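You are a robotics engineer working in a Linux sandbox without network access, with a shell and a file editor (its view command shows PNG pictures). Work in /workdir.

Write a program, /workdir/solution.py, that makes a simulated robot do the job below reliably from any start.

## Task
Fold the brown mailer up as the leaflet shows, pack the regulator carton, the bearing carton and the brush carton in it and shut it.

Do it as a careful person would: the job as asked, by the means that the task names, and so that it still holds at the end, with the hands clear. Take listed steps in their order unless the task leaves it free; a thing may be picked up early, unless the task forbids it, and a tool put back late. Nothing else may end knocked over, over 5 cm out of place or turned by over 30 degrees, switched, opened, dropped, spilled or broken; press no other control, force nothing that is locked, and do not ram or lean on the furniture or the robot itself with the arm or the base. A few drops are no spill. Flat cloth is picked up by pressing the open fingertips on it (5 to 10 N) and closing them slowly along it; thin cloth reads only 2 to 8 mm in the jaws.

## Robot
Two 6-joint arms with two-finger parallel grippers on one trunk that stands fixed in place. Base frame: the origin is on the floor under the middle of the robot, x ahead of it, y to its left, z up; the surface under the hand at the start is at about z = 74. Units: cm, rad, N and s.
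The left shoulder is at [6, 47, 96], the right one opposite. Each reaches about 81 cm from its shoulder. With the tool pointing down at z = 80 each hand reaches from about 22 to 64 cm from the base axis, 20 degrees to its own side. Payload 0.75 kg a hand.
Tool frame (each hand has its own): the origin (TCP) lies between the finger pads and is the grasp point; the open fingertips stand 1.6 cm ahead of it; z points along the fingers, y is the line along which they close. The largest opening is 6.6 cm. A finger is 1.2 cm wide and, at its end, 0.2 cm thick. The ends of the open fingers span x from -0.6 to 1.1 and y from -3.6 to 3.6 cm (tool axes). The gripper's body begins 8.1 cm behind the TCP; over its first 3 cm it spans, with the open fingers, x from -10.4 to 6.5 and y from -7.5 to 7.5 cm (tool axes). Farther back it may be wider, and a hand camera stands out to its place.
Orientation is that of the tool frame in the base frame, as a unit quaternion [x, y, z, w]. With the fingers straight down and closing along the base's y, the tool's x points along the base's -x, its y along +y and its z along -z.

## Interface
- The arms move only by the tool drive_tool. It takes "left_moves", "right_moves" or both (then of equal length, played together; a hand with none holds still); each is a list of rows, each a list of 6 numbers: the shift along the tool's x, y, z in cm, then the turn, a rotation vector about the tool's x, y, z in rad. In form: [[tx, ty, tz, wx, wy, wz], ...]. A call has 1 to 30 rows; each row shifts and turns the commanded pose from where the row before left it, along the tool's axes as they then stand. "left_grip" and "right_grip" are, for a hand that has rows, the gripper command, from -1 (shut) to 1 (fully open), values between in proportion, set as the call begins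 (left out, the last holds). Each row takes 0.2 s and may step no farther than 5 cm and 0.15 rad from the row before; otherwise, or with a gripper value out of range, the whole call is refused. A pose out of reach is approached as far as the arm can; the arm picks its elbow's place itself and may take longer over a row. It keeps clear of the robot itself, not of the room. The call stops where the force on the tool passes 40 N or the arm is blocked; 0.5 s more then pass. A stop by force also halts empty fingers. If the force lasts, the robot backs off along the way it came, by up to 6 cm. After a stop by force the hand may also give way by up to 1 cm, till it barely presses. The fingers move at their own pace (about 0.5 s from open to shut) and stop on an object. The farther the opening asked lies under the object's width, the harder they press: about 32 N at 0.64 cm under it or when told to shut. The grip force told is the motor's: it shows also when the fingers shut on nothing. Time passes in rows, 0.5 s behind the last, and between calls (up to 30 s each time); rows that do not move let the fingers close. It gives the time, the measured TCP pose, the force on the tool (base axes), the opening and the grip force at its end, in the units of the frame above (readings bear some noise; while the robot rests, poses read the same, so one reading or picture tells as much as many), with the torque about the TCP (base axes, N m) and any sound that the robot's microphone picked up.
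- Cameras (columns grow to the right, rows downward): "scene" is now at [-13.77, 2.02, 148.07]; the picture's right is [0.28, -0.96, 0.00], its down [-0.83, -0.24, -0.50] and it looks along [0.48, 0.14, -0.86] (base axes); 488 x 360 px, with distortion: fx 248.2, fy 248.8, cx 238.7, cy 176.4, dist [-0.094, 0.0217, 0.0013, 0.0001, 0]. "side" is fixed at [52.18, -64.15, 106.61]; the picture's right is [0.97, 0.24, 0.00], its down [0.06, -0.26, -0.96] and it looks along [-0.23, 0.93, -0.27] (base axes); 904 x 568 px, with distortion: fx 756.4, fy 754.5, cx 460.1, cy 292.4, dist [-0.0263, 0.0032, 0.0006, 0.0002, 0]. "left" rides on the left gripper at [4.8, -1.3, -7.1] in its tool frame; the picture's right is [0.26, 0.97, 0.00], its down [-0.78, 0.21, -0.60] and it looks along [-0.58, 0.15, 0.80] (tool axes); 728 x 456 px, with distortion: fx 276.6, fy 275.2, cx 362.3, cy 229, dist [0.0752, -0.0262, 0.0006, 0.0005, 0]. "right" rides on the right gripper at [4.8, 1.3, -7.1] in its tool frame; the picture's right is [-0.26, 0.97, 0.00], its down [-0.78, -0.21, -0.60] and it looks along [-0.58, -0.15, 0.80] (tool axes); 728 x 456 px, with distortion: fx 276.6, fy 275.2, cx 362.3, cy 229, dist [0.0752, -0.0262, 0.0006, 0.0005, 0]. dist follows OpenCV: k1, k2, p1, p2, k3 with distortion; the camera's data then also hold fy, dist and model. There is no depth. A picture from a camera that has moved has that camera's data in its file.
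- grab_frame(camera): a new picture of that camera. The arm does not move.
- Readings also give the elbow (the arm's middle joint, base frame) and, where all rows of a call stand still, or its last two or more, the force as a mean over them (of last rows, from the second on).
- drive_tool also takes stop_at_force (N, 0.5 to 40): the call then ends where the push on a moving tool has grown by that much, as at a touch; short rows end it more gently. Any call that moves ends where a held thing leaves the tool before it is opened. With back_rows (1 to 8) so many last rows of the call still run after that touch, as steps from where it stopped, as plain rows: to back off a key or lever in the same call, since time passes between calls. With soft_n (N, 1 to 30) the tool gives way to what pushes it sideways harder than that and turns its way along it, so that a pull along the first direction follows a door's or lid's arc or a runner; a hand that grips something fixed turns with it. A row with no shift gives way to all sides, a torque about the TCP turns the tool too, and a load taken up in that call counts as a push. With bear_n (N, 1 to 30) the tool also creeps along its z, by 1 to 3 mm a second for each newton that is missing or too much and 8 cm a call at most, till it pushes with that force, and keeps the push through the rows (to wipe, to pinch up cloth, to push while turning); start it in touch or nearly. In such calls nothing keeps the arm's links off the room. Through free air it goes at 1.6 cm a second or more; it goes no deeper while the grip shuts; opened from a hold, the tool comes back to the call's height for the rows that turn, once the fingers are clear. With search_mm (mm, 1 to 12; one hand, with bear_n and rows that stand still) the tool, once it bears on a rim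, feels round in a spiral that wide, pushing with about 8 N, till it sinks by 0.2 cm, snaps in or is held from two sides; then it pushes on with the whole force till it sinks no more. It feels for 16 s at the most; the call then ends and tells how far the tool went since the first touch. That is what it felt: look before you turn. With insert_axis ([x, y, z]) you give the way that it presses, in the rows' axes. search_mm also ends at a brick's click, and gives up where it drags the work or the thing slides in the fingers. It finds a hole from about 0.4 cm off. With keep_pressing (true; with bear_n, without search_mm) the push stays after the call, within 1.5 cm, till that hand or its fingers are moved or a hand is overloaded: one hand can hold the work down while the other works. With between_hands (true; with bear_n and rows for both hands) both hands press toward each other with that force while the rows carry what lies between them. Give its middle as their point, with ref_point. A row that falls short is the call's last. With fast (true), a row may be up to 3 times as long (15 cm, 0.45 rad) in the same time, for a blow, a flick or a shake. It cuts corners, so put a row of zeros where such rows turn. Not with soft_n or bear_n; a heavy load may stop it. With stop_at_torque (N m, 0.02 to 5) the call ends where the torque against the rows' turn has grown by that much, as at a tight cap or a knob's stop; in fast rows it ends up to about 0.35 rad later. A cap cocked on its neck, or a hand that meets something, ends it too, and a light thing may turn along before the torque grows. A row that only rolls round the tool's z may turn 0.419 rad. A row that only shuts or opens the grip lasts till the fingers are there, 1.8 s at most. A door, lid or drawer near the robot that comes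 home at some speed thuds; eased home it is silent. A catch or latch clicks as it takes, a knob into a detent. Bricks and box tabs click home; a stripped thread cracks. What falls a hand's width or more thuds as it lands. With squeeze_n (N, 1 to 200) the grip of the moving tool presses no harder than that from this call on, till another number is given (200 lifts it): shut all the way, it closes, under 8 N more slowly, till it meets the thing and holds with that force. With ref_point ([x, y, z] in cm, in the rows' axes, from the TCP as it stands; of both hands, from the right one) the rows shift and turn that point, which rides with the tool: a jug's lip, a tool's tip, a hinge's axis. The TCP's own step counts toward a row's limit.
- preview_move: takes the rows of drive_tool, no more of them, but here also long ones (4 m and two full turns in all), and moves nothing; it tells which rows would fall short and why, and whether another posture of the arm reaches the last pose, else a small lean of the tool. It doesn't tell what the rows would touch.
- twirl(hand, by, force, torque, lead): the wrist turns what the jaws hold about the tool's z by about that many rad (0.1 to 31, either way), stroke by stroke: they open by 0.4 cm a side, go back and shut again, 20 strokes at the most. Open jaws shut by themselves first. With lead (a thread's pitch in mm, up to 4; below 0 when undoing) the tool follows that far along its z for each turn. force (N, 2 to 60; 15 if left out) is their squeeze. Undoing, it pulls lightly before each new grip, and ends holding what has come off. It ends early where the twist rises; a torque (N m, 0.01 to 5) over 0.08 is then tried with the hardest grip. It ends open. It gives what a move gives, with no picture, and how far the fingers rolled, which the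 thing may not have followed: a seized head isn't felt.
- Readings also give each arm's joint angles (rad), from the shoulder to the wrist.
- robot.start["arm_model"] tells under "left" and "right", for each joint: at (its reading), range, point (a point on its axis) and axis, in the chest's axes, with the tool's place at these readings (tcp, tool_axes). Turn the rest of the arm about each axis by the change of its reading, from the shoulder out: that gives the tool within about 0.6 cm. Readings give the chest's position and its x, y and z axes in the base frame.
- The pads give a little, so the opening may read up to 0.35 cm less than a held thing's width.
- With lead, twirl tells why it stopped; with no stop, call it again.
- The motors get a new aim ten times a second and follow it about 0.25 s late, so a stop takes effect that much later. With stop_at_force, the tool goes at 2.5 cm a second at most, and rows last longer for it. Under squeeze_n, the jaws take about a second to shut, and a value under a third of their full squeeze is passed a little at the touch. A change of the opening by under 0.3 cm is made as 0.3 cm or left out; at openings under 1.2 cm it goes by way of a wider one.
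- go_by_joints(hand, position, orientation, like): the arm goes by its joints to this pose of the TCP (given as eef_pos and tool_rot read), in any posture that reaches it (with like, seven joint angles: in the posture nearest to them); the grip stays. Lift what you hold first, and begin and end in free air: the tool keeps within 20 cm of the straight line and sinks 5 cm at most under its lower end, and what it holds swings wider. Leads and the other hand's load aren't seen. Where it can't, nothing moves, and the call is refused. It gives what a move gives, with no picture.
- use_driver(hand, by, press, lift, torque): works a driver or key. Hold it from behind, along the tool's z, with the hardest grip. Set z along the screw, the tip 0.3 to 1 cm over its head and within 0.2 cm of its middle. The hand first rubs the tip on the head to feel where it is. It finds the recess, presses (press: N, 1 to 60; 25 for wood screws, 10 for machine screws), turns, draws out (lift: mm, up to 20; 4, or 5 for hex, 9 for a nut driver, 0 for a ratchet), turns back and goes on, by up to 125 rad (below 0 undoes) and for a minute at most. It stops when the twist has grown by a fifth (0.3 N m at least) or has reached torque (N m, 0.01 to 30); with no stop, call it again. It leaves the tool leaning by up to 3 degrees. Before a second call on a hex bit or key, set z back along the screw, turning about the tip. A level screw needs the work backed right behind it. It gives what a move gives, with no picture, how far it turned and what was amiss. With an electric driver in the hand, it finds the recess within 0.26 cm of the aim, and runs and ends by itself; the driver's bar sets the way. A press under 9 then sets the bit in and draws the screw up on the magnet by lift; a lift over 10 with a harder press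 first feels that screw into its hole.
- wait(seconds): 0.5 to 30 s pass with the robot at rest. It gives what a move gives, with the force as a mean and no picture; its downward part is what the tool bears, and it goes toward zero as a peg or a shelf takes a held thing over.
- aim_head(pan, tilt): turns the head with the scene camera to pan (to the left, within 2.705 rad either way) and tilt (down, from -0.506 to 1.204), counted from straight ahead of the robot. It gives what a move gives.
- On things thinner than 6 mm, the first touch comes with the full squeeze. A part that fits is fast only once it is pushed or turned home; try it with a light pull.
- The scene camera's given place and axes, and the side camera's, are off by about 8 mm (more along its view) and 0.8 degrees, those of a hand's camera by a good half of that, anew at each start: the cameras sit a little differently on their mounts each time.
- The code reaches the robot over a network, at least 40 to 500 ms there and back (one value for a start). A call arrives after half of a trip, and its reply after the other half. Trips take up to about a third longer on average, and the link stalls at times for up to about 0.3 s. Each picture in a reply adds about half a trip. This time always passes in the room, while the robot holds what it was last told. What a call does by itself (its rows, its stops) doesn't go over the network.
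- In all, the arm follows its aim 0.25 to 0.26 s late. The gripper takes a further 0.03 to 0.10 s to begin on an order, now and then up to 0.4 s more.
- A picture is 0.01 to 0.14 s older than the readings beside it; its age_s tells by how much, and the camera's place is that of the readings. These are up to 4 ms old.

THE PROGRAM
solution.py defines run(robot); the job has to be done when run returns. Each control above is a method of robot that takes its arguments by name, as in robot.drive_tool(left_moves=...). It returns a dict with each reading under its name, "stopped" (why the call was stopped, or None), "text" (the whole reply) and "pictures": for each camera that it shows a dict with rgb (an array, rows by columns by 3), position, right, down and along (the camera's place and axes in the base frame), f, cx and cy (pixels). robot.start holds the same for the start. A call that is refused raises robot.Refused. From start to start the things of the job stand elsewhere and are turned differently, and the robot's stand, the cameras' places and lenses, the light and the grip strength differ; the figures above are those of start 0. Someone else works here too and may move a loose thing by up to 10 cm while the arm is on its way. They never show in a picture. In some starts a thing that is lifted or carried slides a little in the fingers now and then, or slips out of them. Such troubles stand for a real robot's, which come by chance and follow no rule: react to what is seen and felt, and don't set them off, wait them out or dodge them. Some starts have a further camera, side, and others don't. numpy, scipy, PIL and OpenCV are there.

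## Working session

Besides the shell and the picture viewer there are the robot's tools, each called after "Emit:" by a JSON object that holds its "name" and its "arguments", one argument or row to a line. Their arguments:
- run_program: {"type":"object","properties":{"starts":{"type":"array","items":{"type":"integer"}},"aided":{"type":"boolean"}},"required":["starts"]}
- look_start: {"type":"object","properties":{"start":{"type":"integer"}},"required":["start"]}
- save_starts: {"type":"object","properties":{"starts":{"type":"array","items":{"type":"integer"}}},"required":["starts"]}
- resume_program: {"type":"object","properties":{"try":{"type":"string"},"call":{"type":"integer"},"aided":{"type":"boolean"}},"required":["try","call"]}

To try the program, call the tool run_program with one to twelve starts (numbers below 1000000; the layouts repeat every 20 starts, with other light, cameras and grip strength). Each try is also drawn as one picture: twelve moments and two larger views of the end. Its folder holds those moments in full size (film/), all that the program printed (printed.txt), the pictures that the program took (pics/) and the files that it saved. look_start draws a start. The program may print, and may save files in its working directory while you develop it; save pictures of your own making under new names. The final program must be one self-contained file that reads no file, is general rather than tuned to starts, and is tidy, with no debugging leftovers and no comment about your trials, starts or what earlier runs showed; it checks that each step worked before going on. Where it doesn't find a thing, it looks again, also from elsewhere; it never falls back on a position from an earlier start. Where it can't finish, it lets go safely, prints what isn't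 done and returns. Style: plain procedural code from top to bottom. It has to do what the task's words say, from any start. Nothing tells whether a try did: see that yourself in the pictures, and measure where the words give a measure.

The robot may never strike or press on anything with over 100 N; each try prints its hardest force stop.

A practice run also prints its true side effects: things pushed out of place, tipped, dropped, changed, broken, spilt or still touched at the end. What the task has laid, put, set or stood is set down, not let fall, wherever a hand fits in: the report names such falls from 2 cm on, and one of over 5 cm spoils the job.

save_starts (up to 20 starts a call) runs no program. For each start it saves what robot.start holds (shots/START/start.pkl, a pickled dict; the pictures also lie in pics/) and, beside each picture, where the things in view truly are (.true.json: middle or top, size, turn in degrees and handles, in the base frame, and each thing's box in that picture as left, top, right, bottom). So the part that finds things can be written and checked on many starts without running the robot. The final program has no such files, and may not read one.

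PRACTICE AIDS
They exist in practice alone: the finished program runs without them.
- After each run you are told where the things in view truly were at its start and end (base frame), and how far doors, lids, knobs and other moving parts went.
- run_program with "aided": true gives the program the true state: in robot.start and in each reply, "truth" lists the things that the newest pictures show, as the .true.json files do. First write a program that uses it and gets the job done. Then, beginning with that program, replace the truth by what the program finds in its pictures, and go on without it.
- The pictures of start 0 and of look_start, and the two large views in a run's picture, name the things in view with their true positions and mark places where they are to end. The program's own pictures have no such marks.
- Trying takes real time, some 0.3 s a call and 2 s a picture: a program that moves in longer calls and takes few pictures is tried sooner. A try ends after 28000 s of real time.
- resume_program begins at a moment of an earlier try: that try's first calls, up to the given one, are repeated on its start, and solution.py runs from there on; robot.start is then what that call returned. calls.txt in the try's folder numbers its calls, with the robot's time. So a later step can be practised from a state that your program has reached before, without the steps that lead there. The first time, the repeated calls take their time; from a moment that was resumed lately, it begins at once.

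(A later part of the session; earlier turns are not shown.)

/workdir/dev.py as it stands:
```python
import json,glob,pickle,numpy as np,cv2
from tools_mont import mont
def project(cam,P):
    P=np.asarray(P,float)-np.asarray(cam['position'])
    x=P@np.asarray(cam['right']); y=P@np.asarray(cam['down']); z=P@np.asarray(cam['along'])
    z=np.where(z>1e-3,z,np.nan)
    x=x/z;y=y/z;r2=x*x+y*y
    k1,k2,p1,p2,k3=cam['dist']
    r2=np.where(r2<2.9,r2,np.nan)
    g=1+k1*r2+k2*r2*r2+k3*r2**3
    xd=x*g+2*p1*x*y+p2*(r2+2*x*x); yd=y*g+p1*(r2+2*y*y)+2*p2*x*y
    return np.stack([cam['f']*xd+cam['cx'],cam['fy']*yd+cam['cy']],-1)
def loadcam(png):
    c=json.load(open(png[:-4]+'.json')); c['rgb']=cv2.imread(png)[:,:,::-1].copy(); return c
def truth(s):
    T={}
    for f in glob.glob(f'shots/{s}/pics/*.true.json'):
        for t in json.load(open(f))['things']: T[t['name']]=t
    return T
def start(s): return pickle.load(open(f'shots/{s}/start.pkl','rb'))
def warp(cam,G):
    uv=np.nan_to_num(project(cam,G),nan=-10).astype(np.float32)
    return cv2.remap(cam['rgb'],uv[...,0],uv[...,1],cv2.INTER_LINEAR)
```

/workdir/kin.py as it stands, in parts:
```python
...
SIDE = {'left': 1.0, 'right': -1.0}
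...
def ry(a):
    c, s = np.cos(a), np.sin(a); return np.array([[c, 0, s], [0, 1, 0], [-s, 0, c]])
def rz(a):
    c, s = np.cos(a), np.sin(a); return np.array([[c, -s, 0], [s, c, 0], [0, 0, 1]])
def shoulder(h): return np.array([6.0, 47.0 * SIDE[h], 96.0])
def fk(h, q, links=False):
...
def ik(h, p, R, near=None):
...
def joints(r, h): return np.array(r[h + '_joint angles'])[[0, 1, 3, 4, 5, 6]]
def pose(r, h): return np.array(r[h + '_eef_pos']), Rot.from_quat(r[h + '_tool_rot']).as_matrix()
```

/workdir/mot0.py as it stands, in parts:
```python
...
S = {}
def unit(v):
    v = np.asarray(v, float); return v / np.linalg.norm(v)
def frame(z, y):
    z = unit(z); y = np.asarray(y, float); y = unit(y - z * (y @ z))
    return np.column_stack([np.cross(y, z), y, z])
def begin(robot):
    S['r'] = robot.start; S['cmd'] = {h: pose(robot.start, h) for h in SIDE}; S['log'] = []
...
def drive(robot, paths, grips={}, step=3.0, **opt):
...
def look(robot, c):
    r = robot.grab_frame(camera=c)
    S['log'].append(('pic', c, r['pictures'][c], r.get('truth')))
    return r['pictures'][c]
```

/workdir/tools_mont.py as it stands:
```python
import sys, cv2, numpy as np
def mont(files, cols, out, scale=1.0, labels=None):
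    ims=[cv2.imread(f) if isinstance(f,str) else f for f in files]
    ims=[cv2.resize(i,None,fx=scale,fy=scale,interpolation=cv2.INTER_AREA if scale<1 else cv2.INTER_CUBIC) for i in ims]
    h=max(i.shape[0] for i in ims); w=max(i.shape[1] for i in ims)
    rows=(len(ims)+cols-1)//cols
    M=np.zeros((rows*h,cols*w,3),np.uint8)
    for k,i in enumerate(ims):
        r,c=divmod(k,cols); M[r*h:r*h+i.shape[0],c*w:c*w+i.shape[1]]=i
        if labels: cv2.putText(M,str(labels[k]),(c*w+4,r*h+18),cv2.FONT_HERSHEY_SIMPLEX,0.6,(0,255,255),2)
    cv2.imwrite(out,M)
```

View /workdir/tmp/a.png

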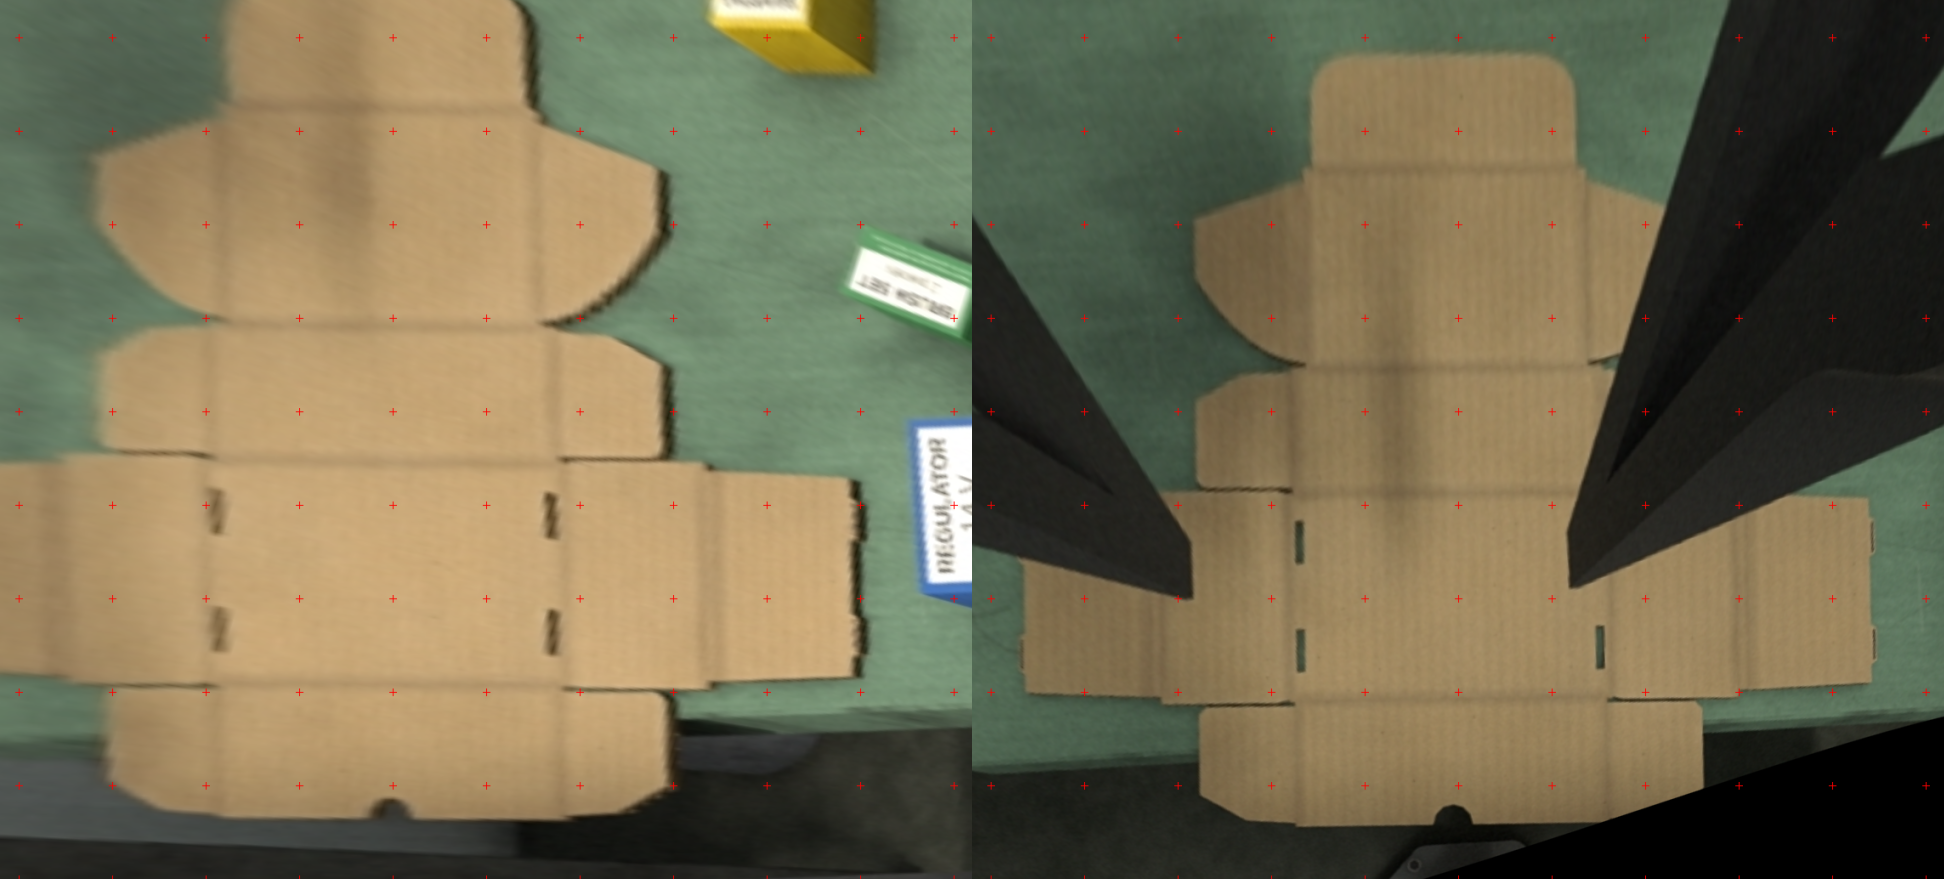

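```bash
cd /workdir; cat > vis0.py <<'E'
import numpy as np, cv2
from scipy.spatial.transform import Rotation as Rot
from scipy.optimize import least_squares
from scipy.ndimage import map_coordinates
from dev import project
HALF=np.array([(0,29.75),(5.0,29.75),(5.9,29.57),(6.65,29.08),(7.12,28.3),(7.3,27.4),(7.3,23.55),(7.72,23.5),(7.72,22.7),(13.7,20.65),(13.7,17.6),(12.6,15.9),(11.2,14.4),(9.5,13.25),(7.9,12.7),
 (8.5,12.3),(11.4,12.05),(13.85,10.7),(13.85,6.2),(13.6,5.85),(15.75,5.75),(15.8,5.4),(23.2,5.1),(23.2,3.95),(23.45,3.8),(23.45,2.1),(23.2,1.95),(23.2,0),
 (23.2,-1.95),(23.45,-2.1),(23.45,-3.8),(23.2,-3.95),(23.2,-5.1),(15.8,-5.4),(15.75,-5.75),(13.6,-5.85),(13.85,-6.2),(13.85,-10.7),(11.4,-12.05),(8.5,-12.3),(8.5,-12.55),(1.05,-12.55),(0.75,-11.8),(0,-11.5)])
def outline(H):
    return np.vstack([H,H[-2:0:-1]*[-1,1]])
def cardness(rgb):
    f=cv2.GaussianBlur(rgb.astype(np.float32),(0,0),0.7)
    r,g,b=f[...,0],f[...,1],f[...,2]
    return r-g, f.max(-1)
def moved(cam,x):
    R=Rot.from_rotvec(x[3:6]).as_matrix(); c=dict(cam)
    c['position']=np.asarray(cam['position'])+x[:3]
    for k in ('right','down','along'): c[k]=R@cam[k]
    return c
def samples(H,step=0.5):
    O=outline(H); out=[]
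    for i in range(len(O)):
        a,b=O[i],O[(i+1)%len(O)]; L=np.linalg.norm(b-a)
        if L<0.8: continue
        n=int(L/step)
        for t in (np.arange(n)+0.5)/n: out.append((i,t))
    return np.array([o[0] for o in out]),np.array([o[1] for o in out])
def pts(H,idx,t):
    O=outline(H); a,b=O[idx],O[(idx+1)%len(O)]; d=b-a; d/=np.linalg.norm(d,axis=1)[:,None]
    return a+(b-a)*t[:,None], np.stack([-d[:,1],d[:,0]],1)
def world(P,m,z):
    c,s=np.cos(m[2]),np.sin(m[2])
    return np.stack([m[0]+c*P[:,0]-s*P[:,1],m[1]+s*P[:,0]+c*P[:,1],np.broadcast_to(z,len(P))],1)
def match(cam,m,H,idx,t,rng,C,V):
    P,N=pts(H,idx,t); W=world(P,m,74.3); W2=world(P+0.1*N,m,74.3)
    facing=((np.asarray(cam['position'])-W)*(W2-W)).sum(1)>0
    uv=project(cam,W); n=project(cam,W2)-uv
    T=project(cam,world(P+0.1*np.stack([N[:,1],-N[:,0]],1),m,74.3))-uv; T/=np.linalg.norm(T,axis=1)[:,None]
    n=n-T*(n*T).sum(1)[:,None]; n/=np.linalg.norm(n,axis=1)[:,None]
    s=np.arange(-rng-3,rng+3.1,0.5)
    X=np.nan_to_num(uv[:,None]+n[:,None]*s[None,:,None],nan=-99)
    c=map_coordinates(C,[X[...,1],X[...,0]],order=1,cval=np.nan); v=map_coordinates(V,[X[...,1],X[...,0]],order=1,cval=np.nan)
    g=c[:,4:-8]-c[:,8:-4]
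    ok=(c[:,:-12]>8)&(c[:,12:]<-4)
    g=np.where(ok,g,0); g=np.nan_to_num(g); j=g.argmax(1); i=np.arange(len(j)); good=(g[i,j]>6)&(j>0)&(j<g.shape[1]-1)
    j=np.clip(j,1,g.shape[1]-2); den=g[i,j-1]-2*g[i,j]+g[i,j+1]; off=np.where(den<0,0.5*(g[i,j-1]-g[i,j+1])/np.minimum(den,-1e-6),0)
    q=uv+n*(s[6:-6][j]+0.5*off)[:,None]
    return good,q,n,np.where(facing,74.15,74.3)
def fit(cam,m,H):
    idx,t=samples(H); C,V=cardness(cam['rgb']); x=np.zeros(6)
    for rng in (25,20,12,6,3,3):
        good,q,n,z=match(moved(cam,x),m,H,idx,t,rng,C,V)
        W=world(pts(H,idx,t)[0],m,z)[good]
        f=lambda x:np.concatenate([np.nan_to_num(((project(moved(cam,x),W)-q[good])*n[good]).sum(1)),x[:3]/2,x[3:]/0.1])
        x=least_squares(f,x,loss='soft_l1',f_scale=rng/6,x_scale=[1,1,1,.03,.03,.03]).x
    return x,(idx[good],t[good],q[good],n[good],z[good]),np.median(np.abs(f(x)))
E
python3 - <<'E'
from dev import *
from kin import *
from vis0 import *
np.set_printoptions(linewidth=200,suppress=True)
data=[]
for s,yaw in ((10,-92.65),(15,-92.3)):
    L=pickle.load(open(f'runs/003_start{s}/log.pkl','rb'))
    T=truth(s); c=T['brown mailer']['centre']; d=np.array(T['brown mailer back wall']['centre'])-T['brown mailer front wall']['centre'] if 'brown mailer front wall' in T else None
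    m=(c[0],c[1],np.radians(yaw))
    for i,l in enumerate(L):
        if l[0]!='pic' or l[1]=='scene': continue
        cam=l[2]; h=l[1]; r=L[i-1][1]; p,R=pose(r,h)
        x,obs,e=fit(cam,m,HALF)
        Rc=Rot.from_rotvec(x[3:]).as_matrix(); tip=p+1.6*R[:,2]
        dtip=np.asarray(cam['position'])+x[:3]+Rc@(tip-cam['position'])-tip
        print(s,h,len(obs[0]),round(e,2),'dtip',dtip.round(2),'rot',np.degrees(x[3:]).round(1),'tool',np.degrees(R.T@x[3:]).round(1),joints(r,h).round(2))
        data.append((s,h,cam,m,x,obs,e,joints(r,h),p,R))
pickle.dump(data,open('tmp/cal.pkl','wb'))
E
```

```text
10 left 189 0.17 dtip [-0.5  -0.08  0.71] rot [-0.5 -0.1 -0.9] tool [ 0.5 -0.1  0.9] [0.99 0.67 0.84 0.   1.64 0.99]
10 left 187 0.24 dtip [-0.53 -0.13  0.71] rot [-0.5  0.  -0.9] tool [ 0.5 -0.   0.9] [1.12 0.49 1.22 0.   1.44 1.12]
10 left 182 0.17 dtip [-0.32 -0.07  0.71] rot [-0.5 -0.1 -0.6] tool [ 0.4 -0.1  0.7] [0.87 1.   0.29 0.2  2.   0.94]
10 left 146 0.22 dtip [-0.29  0.06  0.69] rot [-0.5 -0.2 -0.9] tool [ 0.3 -0.2  1. ] [0.85 0.46 1.47 0.19 1.4  0.81]
10 left 162 0.15 dtip [-0.71  0.26  0.51] rot [ 0.2 -0.6 -0.9] tool [-0.   0.   1.1] [1.03 0.41 1.8  0.56 0.39 0.52]
10 left 130 0.17 dtip [-0.66  0.38  0.34] rot [ 0.6 -0.7 -0.6] tool [-0.5 -0.   1. ] [1.08 0.62 1.62 1.05 0.29 0.08]
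10 left 133 0.22 dtip [-0.43  0.32  0.6 ] rot [-0.4 -0.2 -1.3] tool [ 0.2 -0.6  1.2] [ 1.11  0.52  1.52 -0.15  1.06  0.4 ]
10 left 155 0.28 dtip [0.07 0.33 0.6 ] rot [-0.3 -0.7 -1.2] tool [-0.7 -0.4  1.1] [ 1.12  0.48  1.51 -0.14  1.11 -0.39]
10 left 123 0.15 dtip [0.17 0.69 0.23] rot [ 0.4 -1.2 -0.8] tool [-0.5  0.2  1.4] [ 1.02  0.49  1.82  0.73  0.3  -1.25]
10 left 145 0.3 dtip [0.02 0.14 0.66] rot [-0.2 -0.5 -1.4] tool [-0.8 -0.4  1.2] [ 1.05  0.48  1.73 -0.29  1.12 -0.34]
10 left 160 0.17 dtip [-0.74  0.53  0.3 ] rot [ 0.1  0.3 -1.8] tool [ 1.  -0.4  1.4] [ 1.29  0.37  2.08 -1.04  0.53  1.06]
10 left 107 0.39 dtip [-0.12  0.45  0.44] rot [ 0.2 -0.9 -0.8] tool [-0.9 -0.1  0.8] [ 0.76  0.69  1.36  0.41  1.25 -0.19]
10 left 134 0.22 dtip [-0.75 -0.1   0.58] rot [-0.5 -0.  -1.2] tool [ 0.7 -0.1  1.2] [ 1.08  0.64  1.5  -0.14  1.01  1.12]
10 right 178 0.22 dtip [ 0.66 -0.58 -0.16] rot [-0.9  2.6 -1.4] tool [0.9 2.6 1.4] [ 0.99  0.64  0.88 -0.01  1.63  0.99]
10 right 169 0.23 dtip [ 0.75 -0.6  -0.11] rot [-1.3  2.5 -1.9] tool [1.3 2.5 1.8] [ 1.13  0.51  1.21 -0.01  1.45  1.13]
10 right 152 0.27 dtip [ 0.1  -1.48 -1.14] rot [-2.4  4.2 -0.4] tool [2.3 4.2 0.9] [0.87 1.02 0.26 0.19 2.01 0.95]
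10 right 133 0.26 dtip [ 0.34 -0.36 -0.08] rot [-0.8  2.4 -1.6] tool [0.4 2.4 1.6] [0.85 0.46 1.47 0.17 1.39 0.81]
10 right 182 0.24 dtip [ 0.83 -0.15 -0.12] rot [-0.5  3.2 -2. ] tool [0.8 1.5 3.4] [1.02 0.42 1.8  0.53 0.38 0.53]
10 right 129 0.17 dtip [0.94 0.05 0.14] rot [-0.   3.3 -1.5] tool [0.2 1.4 3.4] [1.08 0.63 1.6  0.99 0.28 0.14]
10 right 143 0.2 dtip [ 0.44 -0.73 -0.31] rot [-0.6  2.1 -2.5] tool [-0.8  2.2  2.4] [ 1.11  0.53  1.51 -0.15  1.06  0.4 ]
10 right 170 0.33 dtip [ 0.23 -0.82 -0.39] rot [-0.2  2.4 -2.5] tool [-2.4  0.6  2.3] [ 1.12  0.5   1.51 -0.16  1.1  -0.38]
10 right 109 0.18 dtip [ 0.44 -0.18 -0.14] rot [ 0.6  3.4 -1.3] tool [-2.  -0.4  3.1] [ 1.02  0.5   1.82  0.72  0.3  -1.25]
10 right 60 0.18 dtip [ 0.01 -0.88 -0.35] rot [-0.5  1.6 -3. ] tool [-2.3  1.   2.3] [ 1.05  0.49  1.73 -0.3   1.12 -0.34]
10 right 158 0.16 dtip [ 1.43 -1.05 -0.26] rot [-0.2  0.  -3.8] tool [1.6 1.6 3. ] [ 1.29  0.38  2.09 -1.06  0.52  1.08]
10 right 74 0.18 dtip [ 0.19 -0.23  0.29] rot [ 0.4  3.  -1.7] tool [-2.7  1.2  1.9] [ 0.76  0.7   1.35  0.39  1.25 -0.18]
10 right 139 0.24 dtip [ 0.66 -0.74 -0.21] rot [-1.2  2.  -2.8] tool [1.4 2.3 2.5] [ 1.08  0.65  1.49 -0.15  1.01  1.12]
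15 left 185 0.26 dtip [ 0.37  0.72 -0.07] rot [ 1.3  0.1 -4.1] tool [-1.3  0.1  4.1] [0.99 0.66 0.87 0.   1.62 1.  ]
15 left 201 0.22 dtip [ 0.37  0.75 -0.12] rot [ 1.4 -0.1 -4.2] tool [-1.4 -0.1  4.2] [ 1.13  0.5   1.22 -0.    1.44  1.13]
15 left 187 0.27 dtip [ 0.17  0.79 -0.24] rot [ 0.5  0.1 -4.1] tool [-1.4  0.2  3.8] [0.87 1.01 0.26 0.2  2.01 0.95]
15 left 142 0.26 dtip [ 0.22  0.79 -0.19] rot [ 0.3  0.2 -4.5] tool [-1.4  0.2  4.3] [0.86 0.45 1.48 0.18 1.39 0.81]
15 left 134 0.22 dtip [ 0.15  0.21 -0.46] rot [ 2.  -2.  -3.5] tool [-1.4  0.5  4.3] [1.04 0.4  1.81 0.53 0.37 0.54]
15 left 112 0.26 dtip [ 0.06  0.08 -0.47] rot [ 1.9 -2.5 -3.2] tool [-1.4  0.7  4.2] [1.09 0.61 1.61 1.   0.28 0.14]
15 left 143 0.32 dtip [ 0.55  0.49 -0.1 ] rot [ 1.7 -0.5 -4.1] tool [-1.2  0.4  4.3] [ 1.12  0.52  1.52 -0.15  1.05  0.41]
15 left 159 0.23 dtip [ 0.58  0.14 -0.23] rot [ 1.1 -0.7 -4.1] tool [-0.8  0.6  4.2] [ 1.12  0.49  1.51 -0.15  1.11 -0.38]
15 left 121 0.2 dtip [ 0.41 -0.11 -0.19] rot [ 0.7 -2.5 -3.8] tool [0.2 0.1 4.6] [ 1.02  0.49  1.81  0.72  0.3  -1.24]
15 left 125 0.39 dtip [ 0.65  0.34 -0.17] rot [ 1.1  0.3 -4.4] tool [-1.   0.5  4.4] [ 1.06  0.48  1.73 -0.29  1.13 -0.34]
15 left 152 0.2 dtip [0.79 0.4  0.06] rot [ 2.4 -1.9 -3.6] tool [-0.9 -0.3  4.7] [ 1.3   0.37  2.09 -1.03  0.53  1.06]
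15 left 113 0.42 dtip [ 0.27  0.61 -0.52] rot [-0.8 -1.1 -4.3] tool [-0.7  0.4  4.4] [ 0.77  0.69  1.35  0.4   1.25 -0.18]
15 left 121 0.19 dtip [ 0.28  0.73 -0.16] rot [ 1.9 -0.1 -4.3] tool [-1.5 -0.3  4.5] [ 1.09  0.64  1.49 -0.14  1.01  1.12]
15 right 172 0.26 dtip [-0.   -0.32  0.59] rot [-0.5  0.3 -1. ] tool [0.5 0.3 1. ] [ 0.99  0.63  0.92 -0.    1.61  0.99]
15 right 164 0.19 dtip [-0.02 -0.31  0.56] rot [-0.7  0.  -0.9] tool [0.7 0.  0.9] [ 1.13  0.5   1.23 -0.01  1.44  1.13]
15 right 170 0.3 dtip [ 0.2  -0.39  0.66] rot [-0.6  0.5 -0.8] tool [0.4 0.5 0.9] [0.88 0.99 0.33 0.18 1.97 0.94]
15 right 126 0.27 dtip [ 0.12 -0.35  0.67] rot [-0.5  0.3 -0.9] tool [0.2 0.3 1. ] [0.86 0.46 1.48 0.17 1.38 0.81]
15 right 135 0.15 dtip [-0.15 -0.85  0.21] rot [-0.5  0.6 -1. ] tool [ 0.6 -0.1  1.1] [1.03 0.41 1.81 0.51 0.37 0.56]
15 right 123 0.16 dtip [-0.08 -0.78  0.13] rot [-0.7  0.7 -0.9] tool [ 0.8 -0.   1.1] [1.08 0.63 1.6  1.   0.28 0.12]
15 right 132 0.23 dtip [-0.08 -0.66  0.44] rot [-0.5 -0.  -1. ] tool [0.5 0.5 1. ] [ 1.11  0.53  1.52 -0.16  1.06  0.41]
15 right 197 0.25 dtip [ 0.06 -0.71  0.41] rot [-0.5  0.2 -1.1] tool [-0.2  0.6  1. ] [ 1.12  0.5   1.51 -0.17  1.11 -0.38]
15 right 131 0.16 dtip [ 0.15 -1.04  0.1 ] rot [-0.4  0.9 -0.6] tool [-0.4  0.5  1. ] [ 1.02  0.5   1.82  0.69  0.29 -1.22]
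15 right 82 0.27 dtip [-0.   -0.48  0.6 ] rot [-0.9 -0.4 -1.3] tool [0.  1.1 1.2] [ 1.05  0.48  1.75 -0.31  1.12 -0.33]
15 right 156 0.2 dtip [ 0.02 -1.06  0.26] rot [-0.3 -0.5 -1. ] tool [0.9 0.4 0.6] [ 1.29  0.38  2.09 -1.02  0.54  1.03]
15 right 137 0.4 dtip [ 0.21 -0.62  0.66] rot [-0.6  0.4 -1.1] tool [-0.   0.2  1.2] [ 0.76  0.7   1.35  0.38  1.27 -0.17]
15 right 116 0.26 dtip [-0.07 -0.43  0.55] rot [-0.7 -0.1 -1.2] tool [0.8 0.1 1.1] [ 1.08  0.65  1.49 -0.15  1.03  1.1 ]
```

```bash
cd /workdir; cat >> kin.py <<'E'
def axes(h, q):
    s = -SIDE[h]
    A = rz(s * q[0]); F = A @ ry(q[1] + q[2]); G = F @ rz(s * q[3]); R = G @ ry(q[4])
    e, w, p, _ = fk(h, q, True)
    return np.array([[0, 0, s], A[:, 1], A[:, 1], s * F[:, 2], G[:, 1], s * R[:, 2]]), np.array([shoulder(h), shoulder(h), e, w, w, w])
def jac(h, q, p):
    a, o = axes(h, q)
    return np.vstack([np.cross(a, p - o).T, a.T])
E
cat > tmp/bundle.py <<'E'
import sys; sys.path.insert(0,'/workdir')
from dev import *
from kin import *
from vis0 import *
np.set_printoptions(linewidth=200,suppress=True)
data=pickle.load(open('tmp/cal.pkl','rb'))
# outline refinement with free poses
H=HALF.copy()
def res(z):
    H=z[:HALF.size].reshape(-1,2); out=[(H-HALF).ravel()/0.3*0.3]
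    for k,d in enumerate(data):
        idx,t,q,n,zz=d[5]; x=z[HALF.size+6*k:][:6]
        out.append(np.nan_to_num(((project(moved(d[2],x),world(pts(H,idx,t)[0],d[3],zz))-q)*n).sum(1)))
    out.append(100*np.array([H[0,0],H[-1,0],H[0,1]-29.72,H[-3,1]+12.52]))
    return np.concatenate(out)
data=data[::2]
z=np.concatenate([HALF.ravel()]+[d[4] for d in data])
z=least_squares(res,z,loss='soft_l1',f_scale=0.3,max_nfev=6,x_scale='jac').x
H=z[:HALF.size].reshape(-1,2); print([tuple(v) for v in H.round(2).tolist()],np.median(np.abs(res(z))))
np.save('tmp/H.npy',H)
E
time python3 tmp/bundle.py
cat > tmp/b2.py <<'E'
import sys; sys.path.insert(0,'/workdir')
from dev import *
from kin import *
from vis0 import *
np.set_printoptions(linewidth=200,suppress=True)
data=pickle.load(open('tmp/cal.pkl','rb')); H=np.load('tmp/H.npy')
for s in (10,15):
  for h in SIDE:
    D=[d for d in data if d[0]==s and d[1]==h]
    X=[fit(d[2],d[3],H)[0] for d in D]
    for name,ng in (('offsets',0),('+sag',1)):
        A=[];b=[]
        for d,x in zip(D,X):
            q,p,R=d[7:10]; c=np.asarray(d[2]['position']); tip=p+1.6*R[:,2]
            J=jac(h,q,tip); e,w,_,_=fk(h,q,True)
            sk=lambda v:np.array([[0,-v[2],v[1]],[v[2],0,-v[0]],[-v[1],v[0],0]])
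            M=np.block([[R,-sk(tip-c)@R],[np.zeros((3,3)),R]])
            B=np.zeros((6,3)); B[:2,:2]=np.eye(2); B[:3,2]=np.cross([0,0,1],tip-[*d[3][:2],0]); B[5,2]=1
            g=jac(h,q,w)[2]*1.0+jac(h,q,w+R[:,2]*10)[2]*1.0
            Jg=J[:,[1,2,4]]*(-g[[1,2,4]]/80)*ng
            W=np.array([1,1,1,20,20,20])[:,None]/0.08
            A.append(W*np.hstack([J,M,B,Jg])); b.append(W[:,0]*np.concatenate([x[:3]+np.cross(x[3:],tip-c),x[3:]]))
        pri=1/np.array([.01,.02,.02,.04,.04,.06,.3,.3,.3,.008,.008,.008,.05,.05,.005,.02,.02,.02])
        A=np.vstack(A+[np.diag(pri)]); b=np.concatenate(b+[np.zeros(len(pri))])
        z=np.linalg.lstsq(A,b,rcond=None)[0]; r=((A@z-b)[:-len(pri)].reshape(-1,6)/W.T)
        print(s,h,name,'dq',np.degrees(z[:6]).round(1),'cam',z[6:9].round(2),np.degrees(z[9:12]).round(1),z[12:15].round(3),np.degrees(z[15:]).round(1),'rms',r[:,:3].std(0).round(2),np.degrees(r[:,3:].std(0)).round(2))
        if s==10 and h=='right' and ng: print(np.hstack([r[:,:3],np.degrees(r[:,3:])]).round(2))
E
python3 tmp/b2.py
```

```text
[(0.0, 29.72), (5.04, 29.74), (5.86, 29.56), (6.64, 29.06), (7.12, 28.3), (7.26, 27.41), (7.26, 23.55), (7.72, 23.51), (7.83, 22.8), (13.71, 20.69), (13.72, 17.49), (12.63, 15.88), (11.24, 14.37), (9.62, 13.23), (7.87, 12.71), (8.68, 12.33), (11.35, 12.13), (13.78, 10.73), (13.78, 6.21), (13.38, 5.83), (16.19, 5.78), (15.85, 5.4), (23.16, 5.1), (23.18, 3.95), (23.46, 3.81), (23.47, 2.11), (23.18, 1.94), (23.18, -0.01), (23.19, -1.96), (23.48, -2.09), (23.48, -3.79), (23.2, -3.96), (23.19, -5.1), (16.0, -5.41), (16.2, -5.79), (13.33, -5.83), (13.84, -6.2), (13.83, -10.76), (11.34, -12.13), (8.67, -12.33), (8.49, -12.57), (1.25, -12.52), (0.82, -12.49), (0.0, -13.14)] 0.11609069086790985
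10 left offsets dq [ 0.3 -0.3  0.3 -0.4 -0.9 -0.6] cam [ 0.46  0.12 -0.58] [-0.1  0.5 -0. ] [-0.014  0.018 -0.001] [0. 0. 0.] rms [0.06 0.05 0.05] [0.13 0.08 0.09]
10 left +sag dq [ 0.3 -0.3  0.5 -0.4 -0.9 -0.6] cam [ 0.45  0.13 -0.58] [-0.1  0.5 -0. ] [-0.016  0.021 -0.   ] [ 0.  -0.4  0.4] rms [0.05 0.05 0.05] [0.13 0.08 0.09]
10 right offsets dq [-1.5  0.7 -1.   2.1  2.6  0.7] cam [-0.24  0.31  0.27] [ 0.4 -0.4 -0.1] [-0.022 -0.101  0.012] [0. 0. 0.] rms [0.13 0.16 0.3 ] [0.54 0.45 0.26]
10 right +sag dq [-1.5 -2.5  1.1  2.2  2.6  0.7] cam [-0.22  0.31  0.31] [ 0.3 -0.4 -0.1] [-0.008 -0.077  0.012] [ 2.6 -3.1 -0.4] rms [0.12 0.15 0.22] [0.44 0.39 0.27]
[[-0.14 -0.07 -0.28 -0.12  0.04  0.08]
 [-0.17  0.01 -0.11 -0.02 -0.05  0.09]
 [ 0.33  0.48  0.54  1.46 -1.32  0.16]
 [ 0.04  0.01  0.07  0.11  0.04 -0.08]
 [ 0.06  0.02  0.09  0.16 -0.15  0.15]
 [-0.03 -0.02 -0.23  0.14  0.05  0.34]
 [-0.01  0.06 -0.08 -0.38 -0.08 -0.2 ]
 [-0.05  0.08 -0.04 -0.28 -0.23 -0.14]
 [-0.04 -0.01  0.04  0.03 -0.03 -0.12]
 [-0.02 -0.03  0.08 -0.19 -0.03 -0.31]
 [ 0.04  0.02  0.29 -0.11 -0.61 -0.74]
 [ 0.02 -0.22 -0.22  0.02  0.27  0.27]
 [-0.01 -0.13 -0.23 -0.32  0.07 -0.17]]
15 left offsets dq [-0.1  0.  -0.1 -0.5  0.7 -3.9] cam [-0.13  0.28  0.23] [-0.7 -0.   0. ] [ 0.011  0.001 -0.005] [0. 0. 0.] rms [0.05 0.05 0.05] [0.13 0.08 0.14]
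15 left +sag dq [-0.1 -0.1  0.3 -0.5  0.7 -3.9] cam [-0.13  0.29  0.24] [-0.7 -0.   0. ] [ 0.009  0.004 -0.004] [ 0.1 -0.6  0.1] rms [0.04 0.05 0.04] [0.13 0.08 0.14]
15 right offsets dq [-0.6  0.2  0.1  0.1  0.5  0.6] cam [ 0.35  0.1  -0.77] [ 0.2 -0.3  0. ] [0.033 0.045 0.003] [0. 0. 0.] rms [0.04 0.07 0.05] [0.14 0.11 0.1 ]
15 right +sag dq [-0.5  0.5  0.4  0.1  0.5  0.6] cam [ 0.34  0.08 -0.77] [ 0.2 -0.3  0. ] [0.029 0.038 0.003] [-0.2 -0.5  0. ] rms [0.05 0.06 0.04] [0.13 0.12 0.1 ]
real	0m2.195s
user	0m2.829s
sys	0m0.080s
```

```bash
cd /workdir; cat > solution.py <<'E'
import sys; sys.path.insert(0,'/workdir')
from mot0 import *
def run(robot):
    begin(robot)
    P=lambda *a:np.array(a,float)
    cam=robot.start['pictures']['side']
    D=frame((0,0,-1),(0,1,0))
    drive(robot,{'left':[(P(35,25,98),D)],'right':[(P(35,-25,98),D)]})
    rng=np.random.default_rng(1)
    for c in (P(35,25,95),P(35,14,85),P(30,35,85)):
        for i in range(9):
            path={}
            for h,s in SIDE.items():
                R=Rot.from_rotvec(rng.normal(size=3)*0.07).as_matrix()@frame((0,-0.5*s*(c[1]<20),-1),(0,1,0))
                path[h]=[(c*[1,s,1]+rng.uniform(-2.5,2.5,3),R)]
            drive(robot,path)
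    drive(robot,{'left':[(P(30,35,98),D)],'right':[(P(35,-25,98),D)]})
    print(cam['position'],cam['along'])
    p=cam['position']+cam['along']*42; p[2]=88
    d=unit(cam['along']*[1,1,0]); n=np.cross([0,0,1],d)
    for y,g in ((d,1),(d,-1),(n*-1,-1),(n*-1,1)):
        if y is d and y[1]<0: y=-y
        drive(robot,{'right':[(p,frame((0,0,-1),y))]*4},{'right':g})
        look(robot,'side'); look(robot,'right')
    pickle.dump(S['log'],open('log.pkl','wb'))
E
python3 -c "
from dev import *
for s in range(20): c=start(s)['pictures']['side']; print(s,c['position'],c['along'])
"
```

```text
0 [ 52.18 -64.15 106.61] [-0.229   0.9346 -0.2721]
1 [ 95.49 -29.12 112.51] [-0.7655  0.5527 -0.3295]
2 [ 49.37 -68.94 120.93] [-0.031   0.9084 -0.4169]
3 [ 59.34 -70.74 124.87] [-0.2901  0.8422 -0.4545]
4 [ 75.06 -52.87 124.49] [-0.3994  0.7797 -0.4822]
5 [108.72  -5.84 123.52] [-0.8708  0.1963 -0.4508]
6 [ 76.94 -58.56 108.91] [-0.5149  0.8075 -0.2877]
7 [  33.56 -105.12  118.72] [ 0.0557  0.9666 -0.2503]
8 [ 74.66 -68.5  105.31] [-0.474   0.8511 -0.2258]
9 [ 16.94 -86.41 121.19] [ 0.1876  0.8854 -0.4254]
10 [ 14.12 -84.63 107.19] [ 0.3284  0.9119 -0.2462]
11 [ 63.53 -68.03 103.98] [-0.3529  0.9088 -0.2227]
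12 [ 67.28 -60.78 114.21] [-0.3359  0.8768 -0.3441]
13 [ 18.9  -80.81 125.11] [ 0.2183  0.8542 -0.4718]
14 [ 87.83 -64.67 105.95] [-0.6363  0.738  -0.2248]
15 [ 22.42  76.72 111.46] [ 0.1731 -0.9318 -0.3189]
16 [ 82.4  -56.87 114.02] [-0.5856  0.7277 -0.3571]
17 [ 70.77 -58.04 118.15] [-0.3709  0.8432 -0.3893]
18 [ 61.89 -64.17 122.4 ] [-0.3108  0.8428 -0.4394]
19 [ 73.72 -70.14 115.57] [-0.3694  0.8517 -0.3716]
```

Emit:
{"name": "run_program", "arguments": {
  "starts": [0,15]
}}

```text
start 0: the program ran to its end; ended at 44 s after 41 calls; force stops 0; side effects: none; picture: runs/004_start0/film.png
truly, at the start (base frame, cm): brown mailer middle [28.9, 13.6, 74.1], turned -48.0 degrees; regulator carton middle [49.3, -6.3, 75.0], turned 87.0 degrees; brown mailer inside top [29.2, 13.8, 74.3], turned -48.0 degrees; bearing carton middle [58.9, 16.7, 74.8], turned 136.0 degrees; brush carton middle [57.7, 5.0, 74.8], turned -144.0 degrees; brown mailer right front ear middle [29.6, -0.6, 74.1], turned to -0.0 degrees (shut 90.0, open 0.0); brown mailer right inner wall middle [42.2, -1.1, 74.1], turned to 0.0 degrees (shut 90.0, open 0.0); brown mailer right wall top middle [39.7, 1.6, 74.1], turned to 0.0 degrees (shut 90.0, open 0.0); brown mailer right outer wall middle [37.2, 4.4, 74.1], turned to -0.0 degrees (shut 90.0, open 0.0); brown mailer left lid wing middle [35.5, 33.3, 74.1], turned to 0.0 degrees (shut 90.0, open 0.0); brown mailer left back ear middle [28.2, 27.8, 74.1], turned to 0.0 degrees (shut 90.0, open 0.0); brown mailer lid middle [42.4, 25.6, 74.1], turned to -0.0 degrees (shut 90.0, open 0.0); brown mailer back wall middle [35.7, 19.7, 74.1], turned to -0.0 degrees (shut 90.0, open 0.0); brown mailer front wall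 middle [22.2, 7.5, 74.1], turned to 0.0 degrees (shut 90.0, open 0.0); brown mailer tuck flap middle [48.7, 31.4, 74.1], turned to -0.0 degrees (shut 90.0, open 0.0); brown mailer left outer wall middle [20.7, 22.7, 74.1], turned to -0.0 degrees (shut 90.0, open 0.0)
truly, at the end (base frame, cm): brown mailer middle [28.9, 13.6, 74.1], turned -48.0 degrees; regulator carton middle [49.3, -6.3, 75.0], turned 87.0 degrees; brown mailer inside top [29.2, 13.8, 74.3], turned -48.0 degrees; bearing carton middle [58.9, 16.7, 74.8], turned 136.0 degrees; brush carton middle [57.7, 5.0, 74.8], turned -144.0 degrees; large heat sink middle [54.8, -20.6, 75.4], turned -39.0 degrees; brown mailer left lid wing middle [35.5, 33.3, 74.1], turned to 0.0 degrees (shut 90.0, open 0.0); brown mailer left back ear middle [28.2, 27.8, 74.1], turned to 0.0 degrees (shut 90.0, open 0.0); lead frame middle [63.2, -13.9, 74.4], turned -53.0 degrees; brown mailer right inner wall middle [42.2, -1.1, 74.1], turned to 0.0 degrees (shut 90.0, open 0.0); brown mailer left wall top middle [18.2, 25.5, 74.1], turned to 0.0 degrees (shut 90.0, open 0.0); brown mailer left outer wall middle [20.7, 22.7, 74.1], turned to -0.0 degrees (shut 90.0, open 0.0); brown mailer lid middle [42.4, 25.6, 74.1], turned to -0.0 degrees (shut 90.0, open 0.0); brown mailer left inner wall middle [15.7, 28.3, 74.1], turned to 0.0 degrees (shut 90.0, open 0.0); brown mailer back wall middle [35.7, 19.7, 74.1], turned to -0.0 degrees (shut 90.0, open 0.0); brown mailer right wall top middle [39.7, 1.6, 74.1], turned to 0.0 degrees (shut 90.0, open 0.0)
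truly, parts that move: brown mailer right front ear turns from 90 (shut) to 0 (open) degrees: -0 at the start, -0 to -0 on the way, -0 at the end; brown mailer right inner wall turns from 90 (shut) to 0 (open) degrees: 0 at the start, 0 to 0 on the way, 0 at the end; brown mailer right wall top turns from 90 (shut) to 0 (open) degrees: 0 at the start, 0 to 0 on the way, 0 at the end; brown mailer right outer wall turns from 90 (shut) to 0 (open) degrees: -0 at the start, -0 to -0 on the way, -0 at the end; brown mailer left lid wing turns from 90 (shut) to 0 (open) degrees: 0 at the start, 0 to 0 on the way, 0 at the end; brown mailer left back ear turns from 90 (shut) to 0 (open) degrees: 0 at the start, 0 to 0 on the way, 0 at the end; brown mailer lid turns from 90 (shut) to 0 (open) degrees: -0 at the start, -0 to -0 on the way, -0 at the end; brown mailer back wall turns from 90 (shut) to 0 (open) degrees: -0 at the start, -0 to -0 on the way, -0 at the end
[ 52.18 -64.15 106.61] [-0.229   0.9346 -0.2721]

start 15: the program ran to its end; ended at 55 s after 41 calls; force stops 0; side effects: none; picture: runs/004_start15/film.png
truly, at the start (base frame, cm): brown mailer middle [31.1, 2.8, 74.1], turned -92.0 degrees; regulator carton middle [24.9, -29.9, 75.0], turned 90.0 degrees; brown mailer inside top [31.5, 2.8, 74.3], turned -92.0 degrees; bearing carton middle [40.4, -29.4, 74.8], turned -38.0 degrees; brush carton middle [50.4, -17.2, 74.8], turned 179.0 degrees; lead frame middle [39.9, -44.6, 74.4], turned -98.0 degrees; brown mailer back wall middle [40.2, 2.4, 74.1], turned to -0.0 degrees (shut 90.0, open 0.0); small heat sink middle [48.6, -44.8, 74.7], turned -80.0 degrees; large heat sink middle [29.2, -43.3, 75.4], turned -84.0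 degrees; brown mailer right back ear middle [39.6, -8.6, 74.1], turned to 0.0 degrees (shut 90.0, open 0.0); brown mailer right outer wall middle [30.6, -9.5, 74.1], turned to -0.0 degrees (shut 90.0, open 0.0); brown mailer left back ear middle [40.5, 13.4, 74.1], turned to 0.0 degrees (shut 90.0, open 0.0); brown mailer front wall middle [22.0, 3.2, 74.1], turned to 0.0 degrees (shut 90.0, open 0.0); brown mailer lid middle [49.1, 2.1, 74.1], turned to -0.0 degrees (shut 90.0, open 0.0); brown mailer left outer wall middle [31.6, 15.1, 74.1], turned to -0.0 degrees (shut 90.0, open 0.0); brown mailer right wall top middle [30.5, -13.3, 74.1], turned to 0.0 degrees (shut 90.0, open 0.0)
truly, at the end (base frame, cm): brown mailer middle [31.1, 2.8, 74.1], turned -92.0 degrees; regulator carton middle [31.8, -27.5, 75.0], turned 93.0 degrees; brown mailer inside top [31.5, 2.8, 74.3], turned -92.0 degrees; bearing carton middle [40.4, -29.4, 74.8], turned -38.0 degrees; brush carton middle [50.4, -17.2, 74.8], turned 179.0 degrees; brown mailer back wall middle [40.2, 2.4, 74.1], turned to -0.0 degrees (shut 90.0, open 0.0); brown mailer front wall middle [22.0, 3.2, 74.1], turned to 0.0 degrees (shut 90.0, open 0.0); brown mailer left outer wall middle [31.6, 15.1, 74.1], turned to -0.0 degrees (shut 90.0, open 0.0); brown mailer left back ear middle [40.5, 13.4, 74.1], turned to 0.0 degrees (shut 90.0, open 0.0); brown mailer right outer wall middle [30.6, -9.5, 74.1], turned to -0.0 degrees (shut 90.0, open 0.0); brown mailer right back ear middle [39.6, -8.6, 74.1], turned to 0.0 degrees (shut 90.0, open 0.0); brown mailer left front ear middle [22.6, 14.1, 74.1], turned to -0.0 degrees (shut 90.0, open 0.0); brown mailer left wall top middle [31.7, 18.9, 74.1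], turned to 0.0 degrees (shut 90.0, open 0.0); brown mailer right front ear middle [21.7, -7.9, 74.1], turned to -0.0 degrees (shut 90.0, open 0.0); brown mailer lid middle [49.1, 2.1, 74.1], turned to -0.0 degrees (shut 90.0, open 0.0); brown mailer right wall top middle [30.5, -13.3, 74.1], turned to 0.0 degrees (shut 90.0, open 0.0)
truly, parts that move: brown mailer back wall turns from 90 (shut) to 0 (open) degrees: -0 at the start, -0 to -0 on the way, -0 at the end; brown mailer right back ear turns from 90 (shut) to 0 (open) degrees: 0 at the start, 0 to 0 on the way, 0 at the end; brown mailer right outer wall turns from 90 (shut) to 0 (open) degrees: -0 at the start, -0 to -0 on the way, -0 at the end; brown mailer left back ear turns from 90 (shut) to 0 (open) degrees: 0 at the start, 0 to 0 on the way, 0 at the end; brown mailer front wall turns from 90 (shut) to 0 (open) degrees: 0 at the start, 0 to 0 on the way, 0 at the end; brown mailer lid turns from 90 (shut) to 0 (open) degrees: -0 at the start, -0 to -0 on the way, -0 at the end; brown mailer left outer wall turns from 90 (shut) to 0 (open) degrees: -0 at the start, -0 to -0 on the way, -0 at the end; brown mailer right wall top turns from 90 (shut) to 0 (open) degrees: 0 at the start, 0 to 0 on the way, 0 at the end
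[ 22.42  76.72 111.46] [ 0.1731 -0.9318 -0.3189]
STOP None ['right hand out of reach, approached as far as the arm can: row 11 (row 11: the arm is stretched; short by 1.9 cm and 0.0 rad)']
```

```bash
cd /workdir; python3 - <<'E'
from dev import *
from kin import *
np.set_printoptions(linewidth=200,suppress=True)
for s in (0,15):
    L=pickle.load(open(f'runs/004_start{s}/log.pkl','rb'))
    for h in SIDE:
        prev=None;E=[];Dq=[];F=[]
        for l in L[:29]:
            cmd,r=l; q=ik(h,*pose(r,h),joints(r,h)); qc=ik(h,*cmd[h],q)
            if prev is not None:
                E.append(qc-q); Dq.append(q-prev); F.append(jac(h,q,pose(r,h)[0]).T@np.r_[np.array(r[h+'_contact_force'])/100,r[h+'_moment']])
            prev=q
        E=np.array(E)*1000;Dq=np.array(Dq);F=np.array(F)
        print(s,h,' | '.join(f"{np.mean(E[Dq[:,j]>.012,j]):.0f}±{np.std(E[Dq[:,j]>.012,j]):.0f} {np.mean(E[Dq[:,j]<-.012,j]):.0f}±{np.std(E[Dq[:,j]<-.012,j]):.0f} k={np.polyfit(E[:,j]/1000,F[:,j],1)[0]:.0f}" for j in range(6)))
        if s==0 and h=='left': print(np.hstack([E[:,:3].round(),(Dq[:,:3]*1000).round()]).T.astype(int))
L=pickle.load(open('runs/004_start0/log.pkl','rb'))
ims=[]
for i,l in enumerate(L):
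    if l[0]=='pic' and l[1]=='side':
        p,R=pose(L[i-1][1],'right'); cam=l[2]; k=16
        ax=0 if abs(R[:,0]@cam['right'])>0.7 else 1
        A,Z=np.meshgrid(np.arange(-14,14,1/k),np.arange(-26,4,1/k))
        im=warp(cam,p+A[...,None]*R[:,ax]+Z[...,None]*R[:,2])[:,:,::-1].copy()
        im=(255*(im/255.)**0.6).astype(np.uint8)
        for a in range(-12,13,2):
            for z in range(-24,4,2): cv2.circle(im,((a+14)*k,(z+26)*k),2 if (a%10==0 and z%10==0) else 1,(0,0,255),-1)
        ims.append(im)
mont(ims,4,'tmp/a.png')
E
```

```text
0 left 4±3 -1±3 k=-21 | 7±3 -13±5 k=-8 | 8±5 -8±4 k=-102 | 6±6 -4±5 k=-3 | 6±4 -7±3 k=15 | 4±5 -1±9 k=1
[[  -2    3   -5    2   -3   -1   -1   -4   -1    4    5    4   -1    1   -3    1    4    6    3    5    7    6    3    9    2    3    4   -5]
 [   5  -18  -10   10   13   -8   -8    5  -13   10    9  -17    7  -18    5    9  -20    5   -8   -6    9    4    7  -11    6   12   -1  -14]
 [  -5   13   11  -10  -15    5    3   -4    3    0  -13    4   -7   10   -6   -6   18  -10   11  -10   -7   10   -4   -4  -11    8    3   -1]
 [ -21   43    1   32  -70  -50  101  -47  -92  130    3    5  -28   25   -8    9   52   32 -383    3  187   25  -62   99 -214  -45  138  -43]
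 [ 143  -81 -169   44  139  -29 -138  100    1  245   83  -80   92  -98   61   45  -51   50 -437 -124  146    5   38  -56   16   52   85 -369]
 [ -55  127  116  -51 -167  138   59  -22    0   68 -102   39    0   34  -32  -23  117 -134  597  -26  -37   -1  -11   -7 -129   22   -3 -166]]
0 right 2±3 1±2 k=-14 | 11±3 -9±4 k=-1 | 4±4 -16±2 k=-104 | -4±7 -14±7 k=5 | 11±5 0±5 k=18 | 9±7 2±5 k=0
15 left 2±2 -0±3 k=-15 | 14±3 -8±6 k=-15 | 5±5 -13±4 k=-83 | -6±5 -17±5 k=-7 | 9±4 -2±6 k=24 | 12±5 6±5 k=2
15 right 7±3 1±3 k=-7 | 7±5 -13±7 k=-4 | 10±4 -8±3 k=-109 | 14±8 2±5 k=2 | 4±3 -6±3 k=44 | 4±7 -9±7 k=0
```

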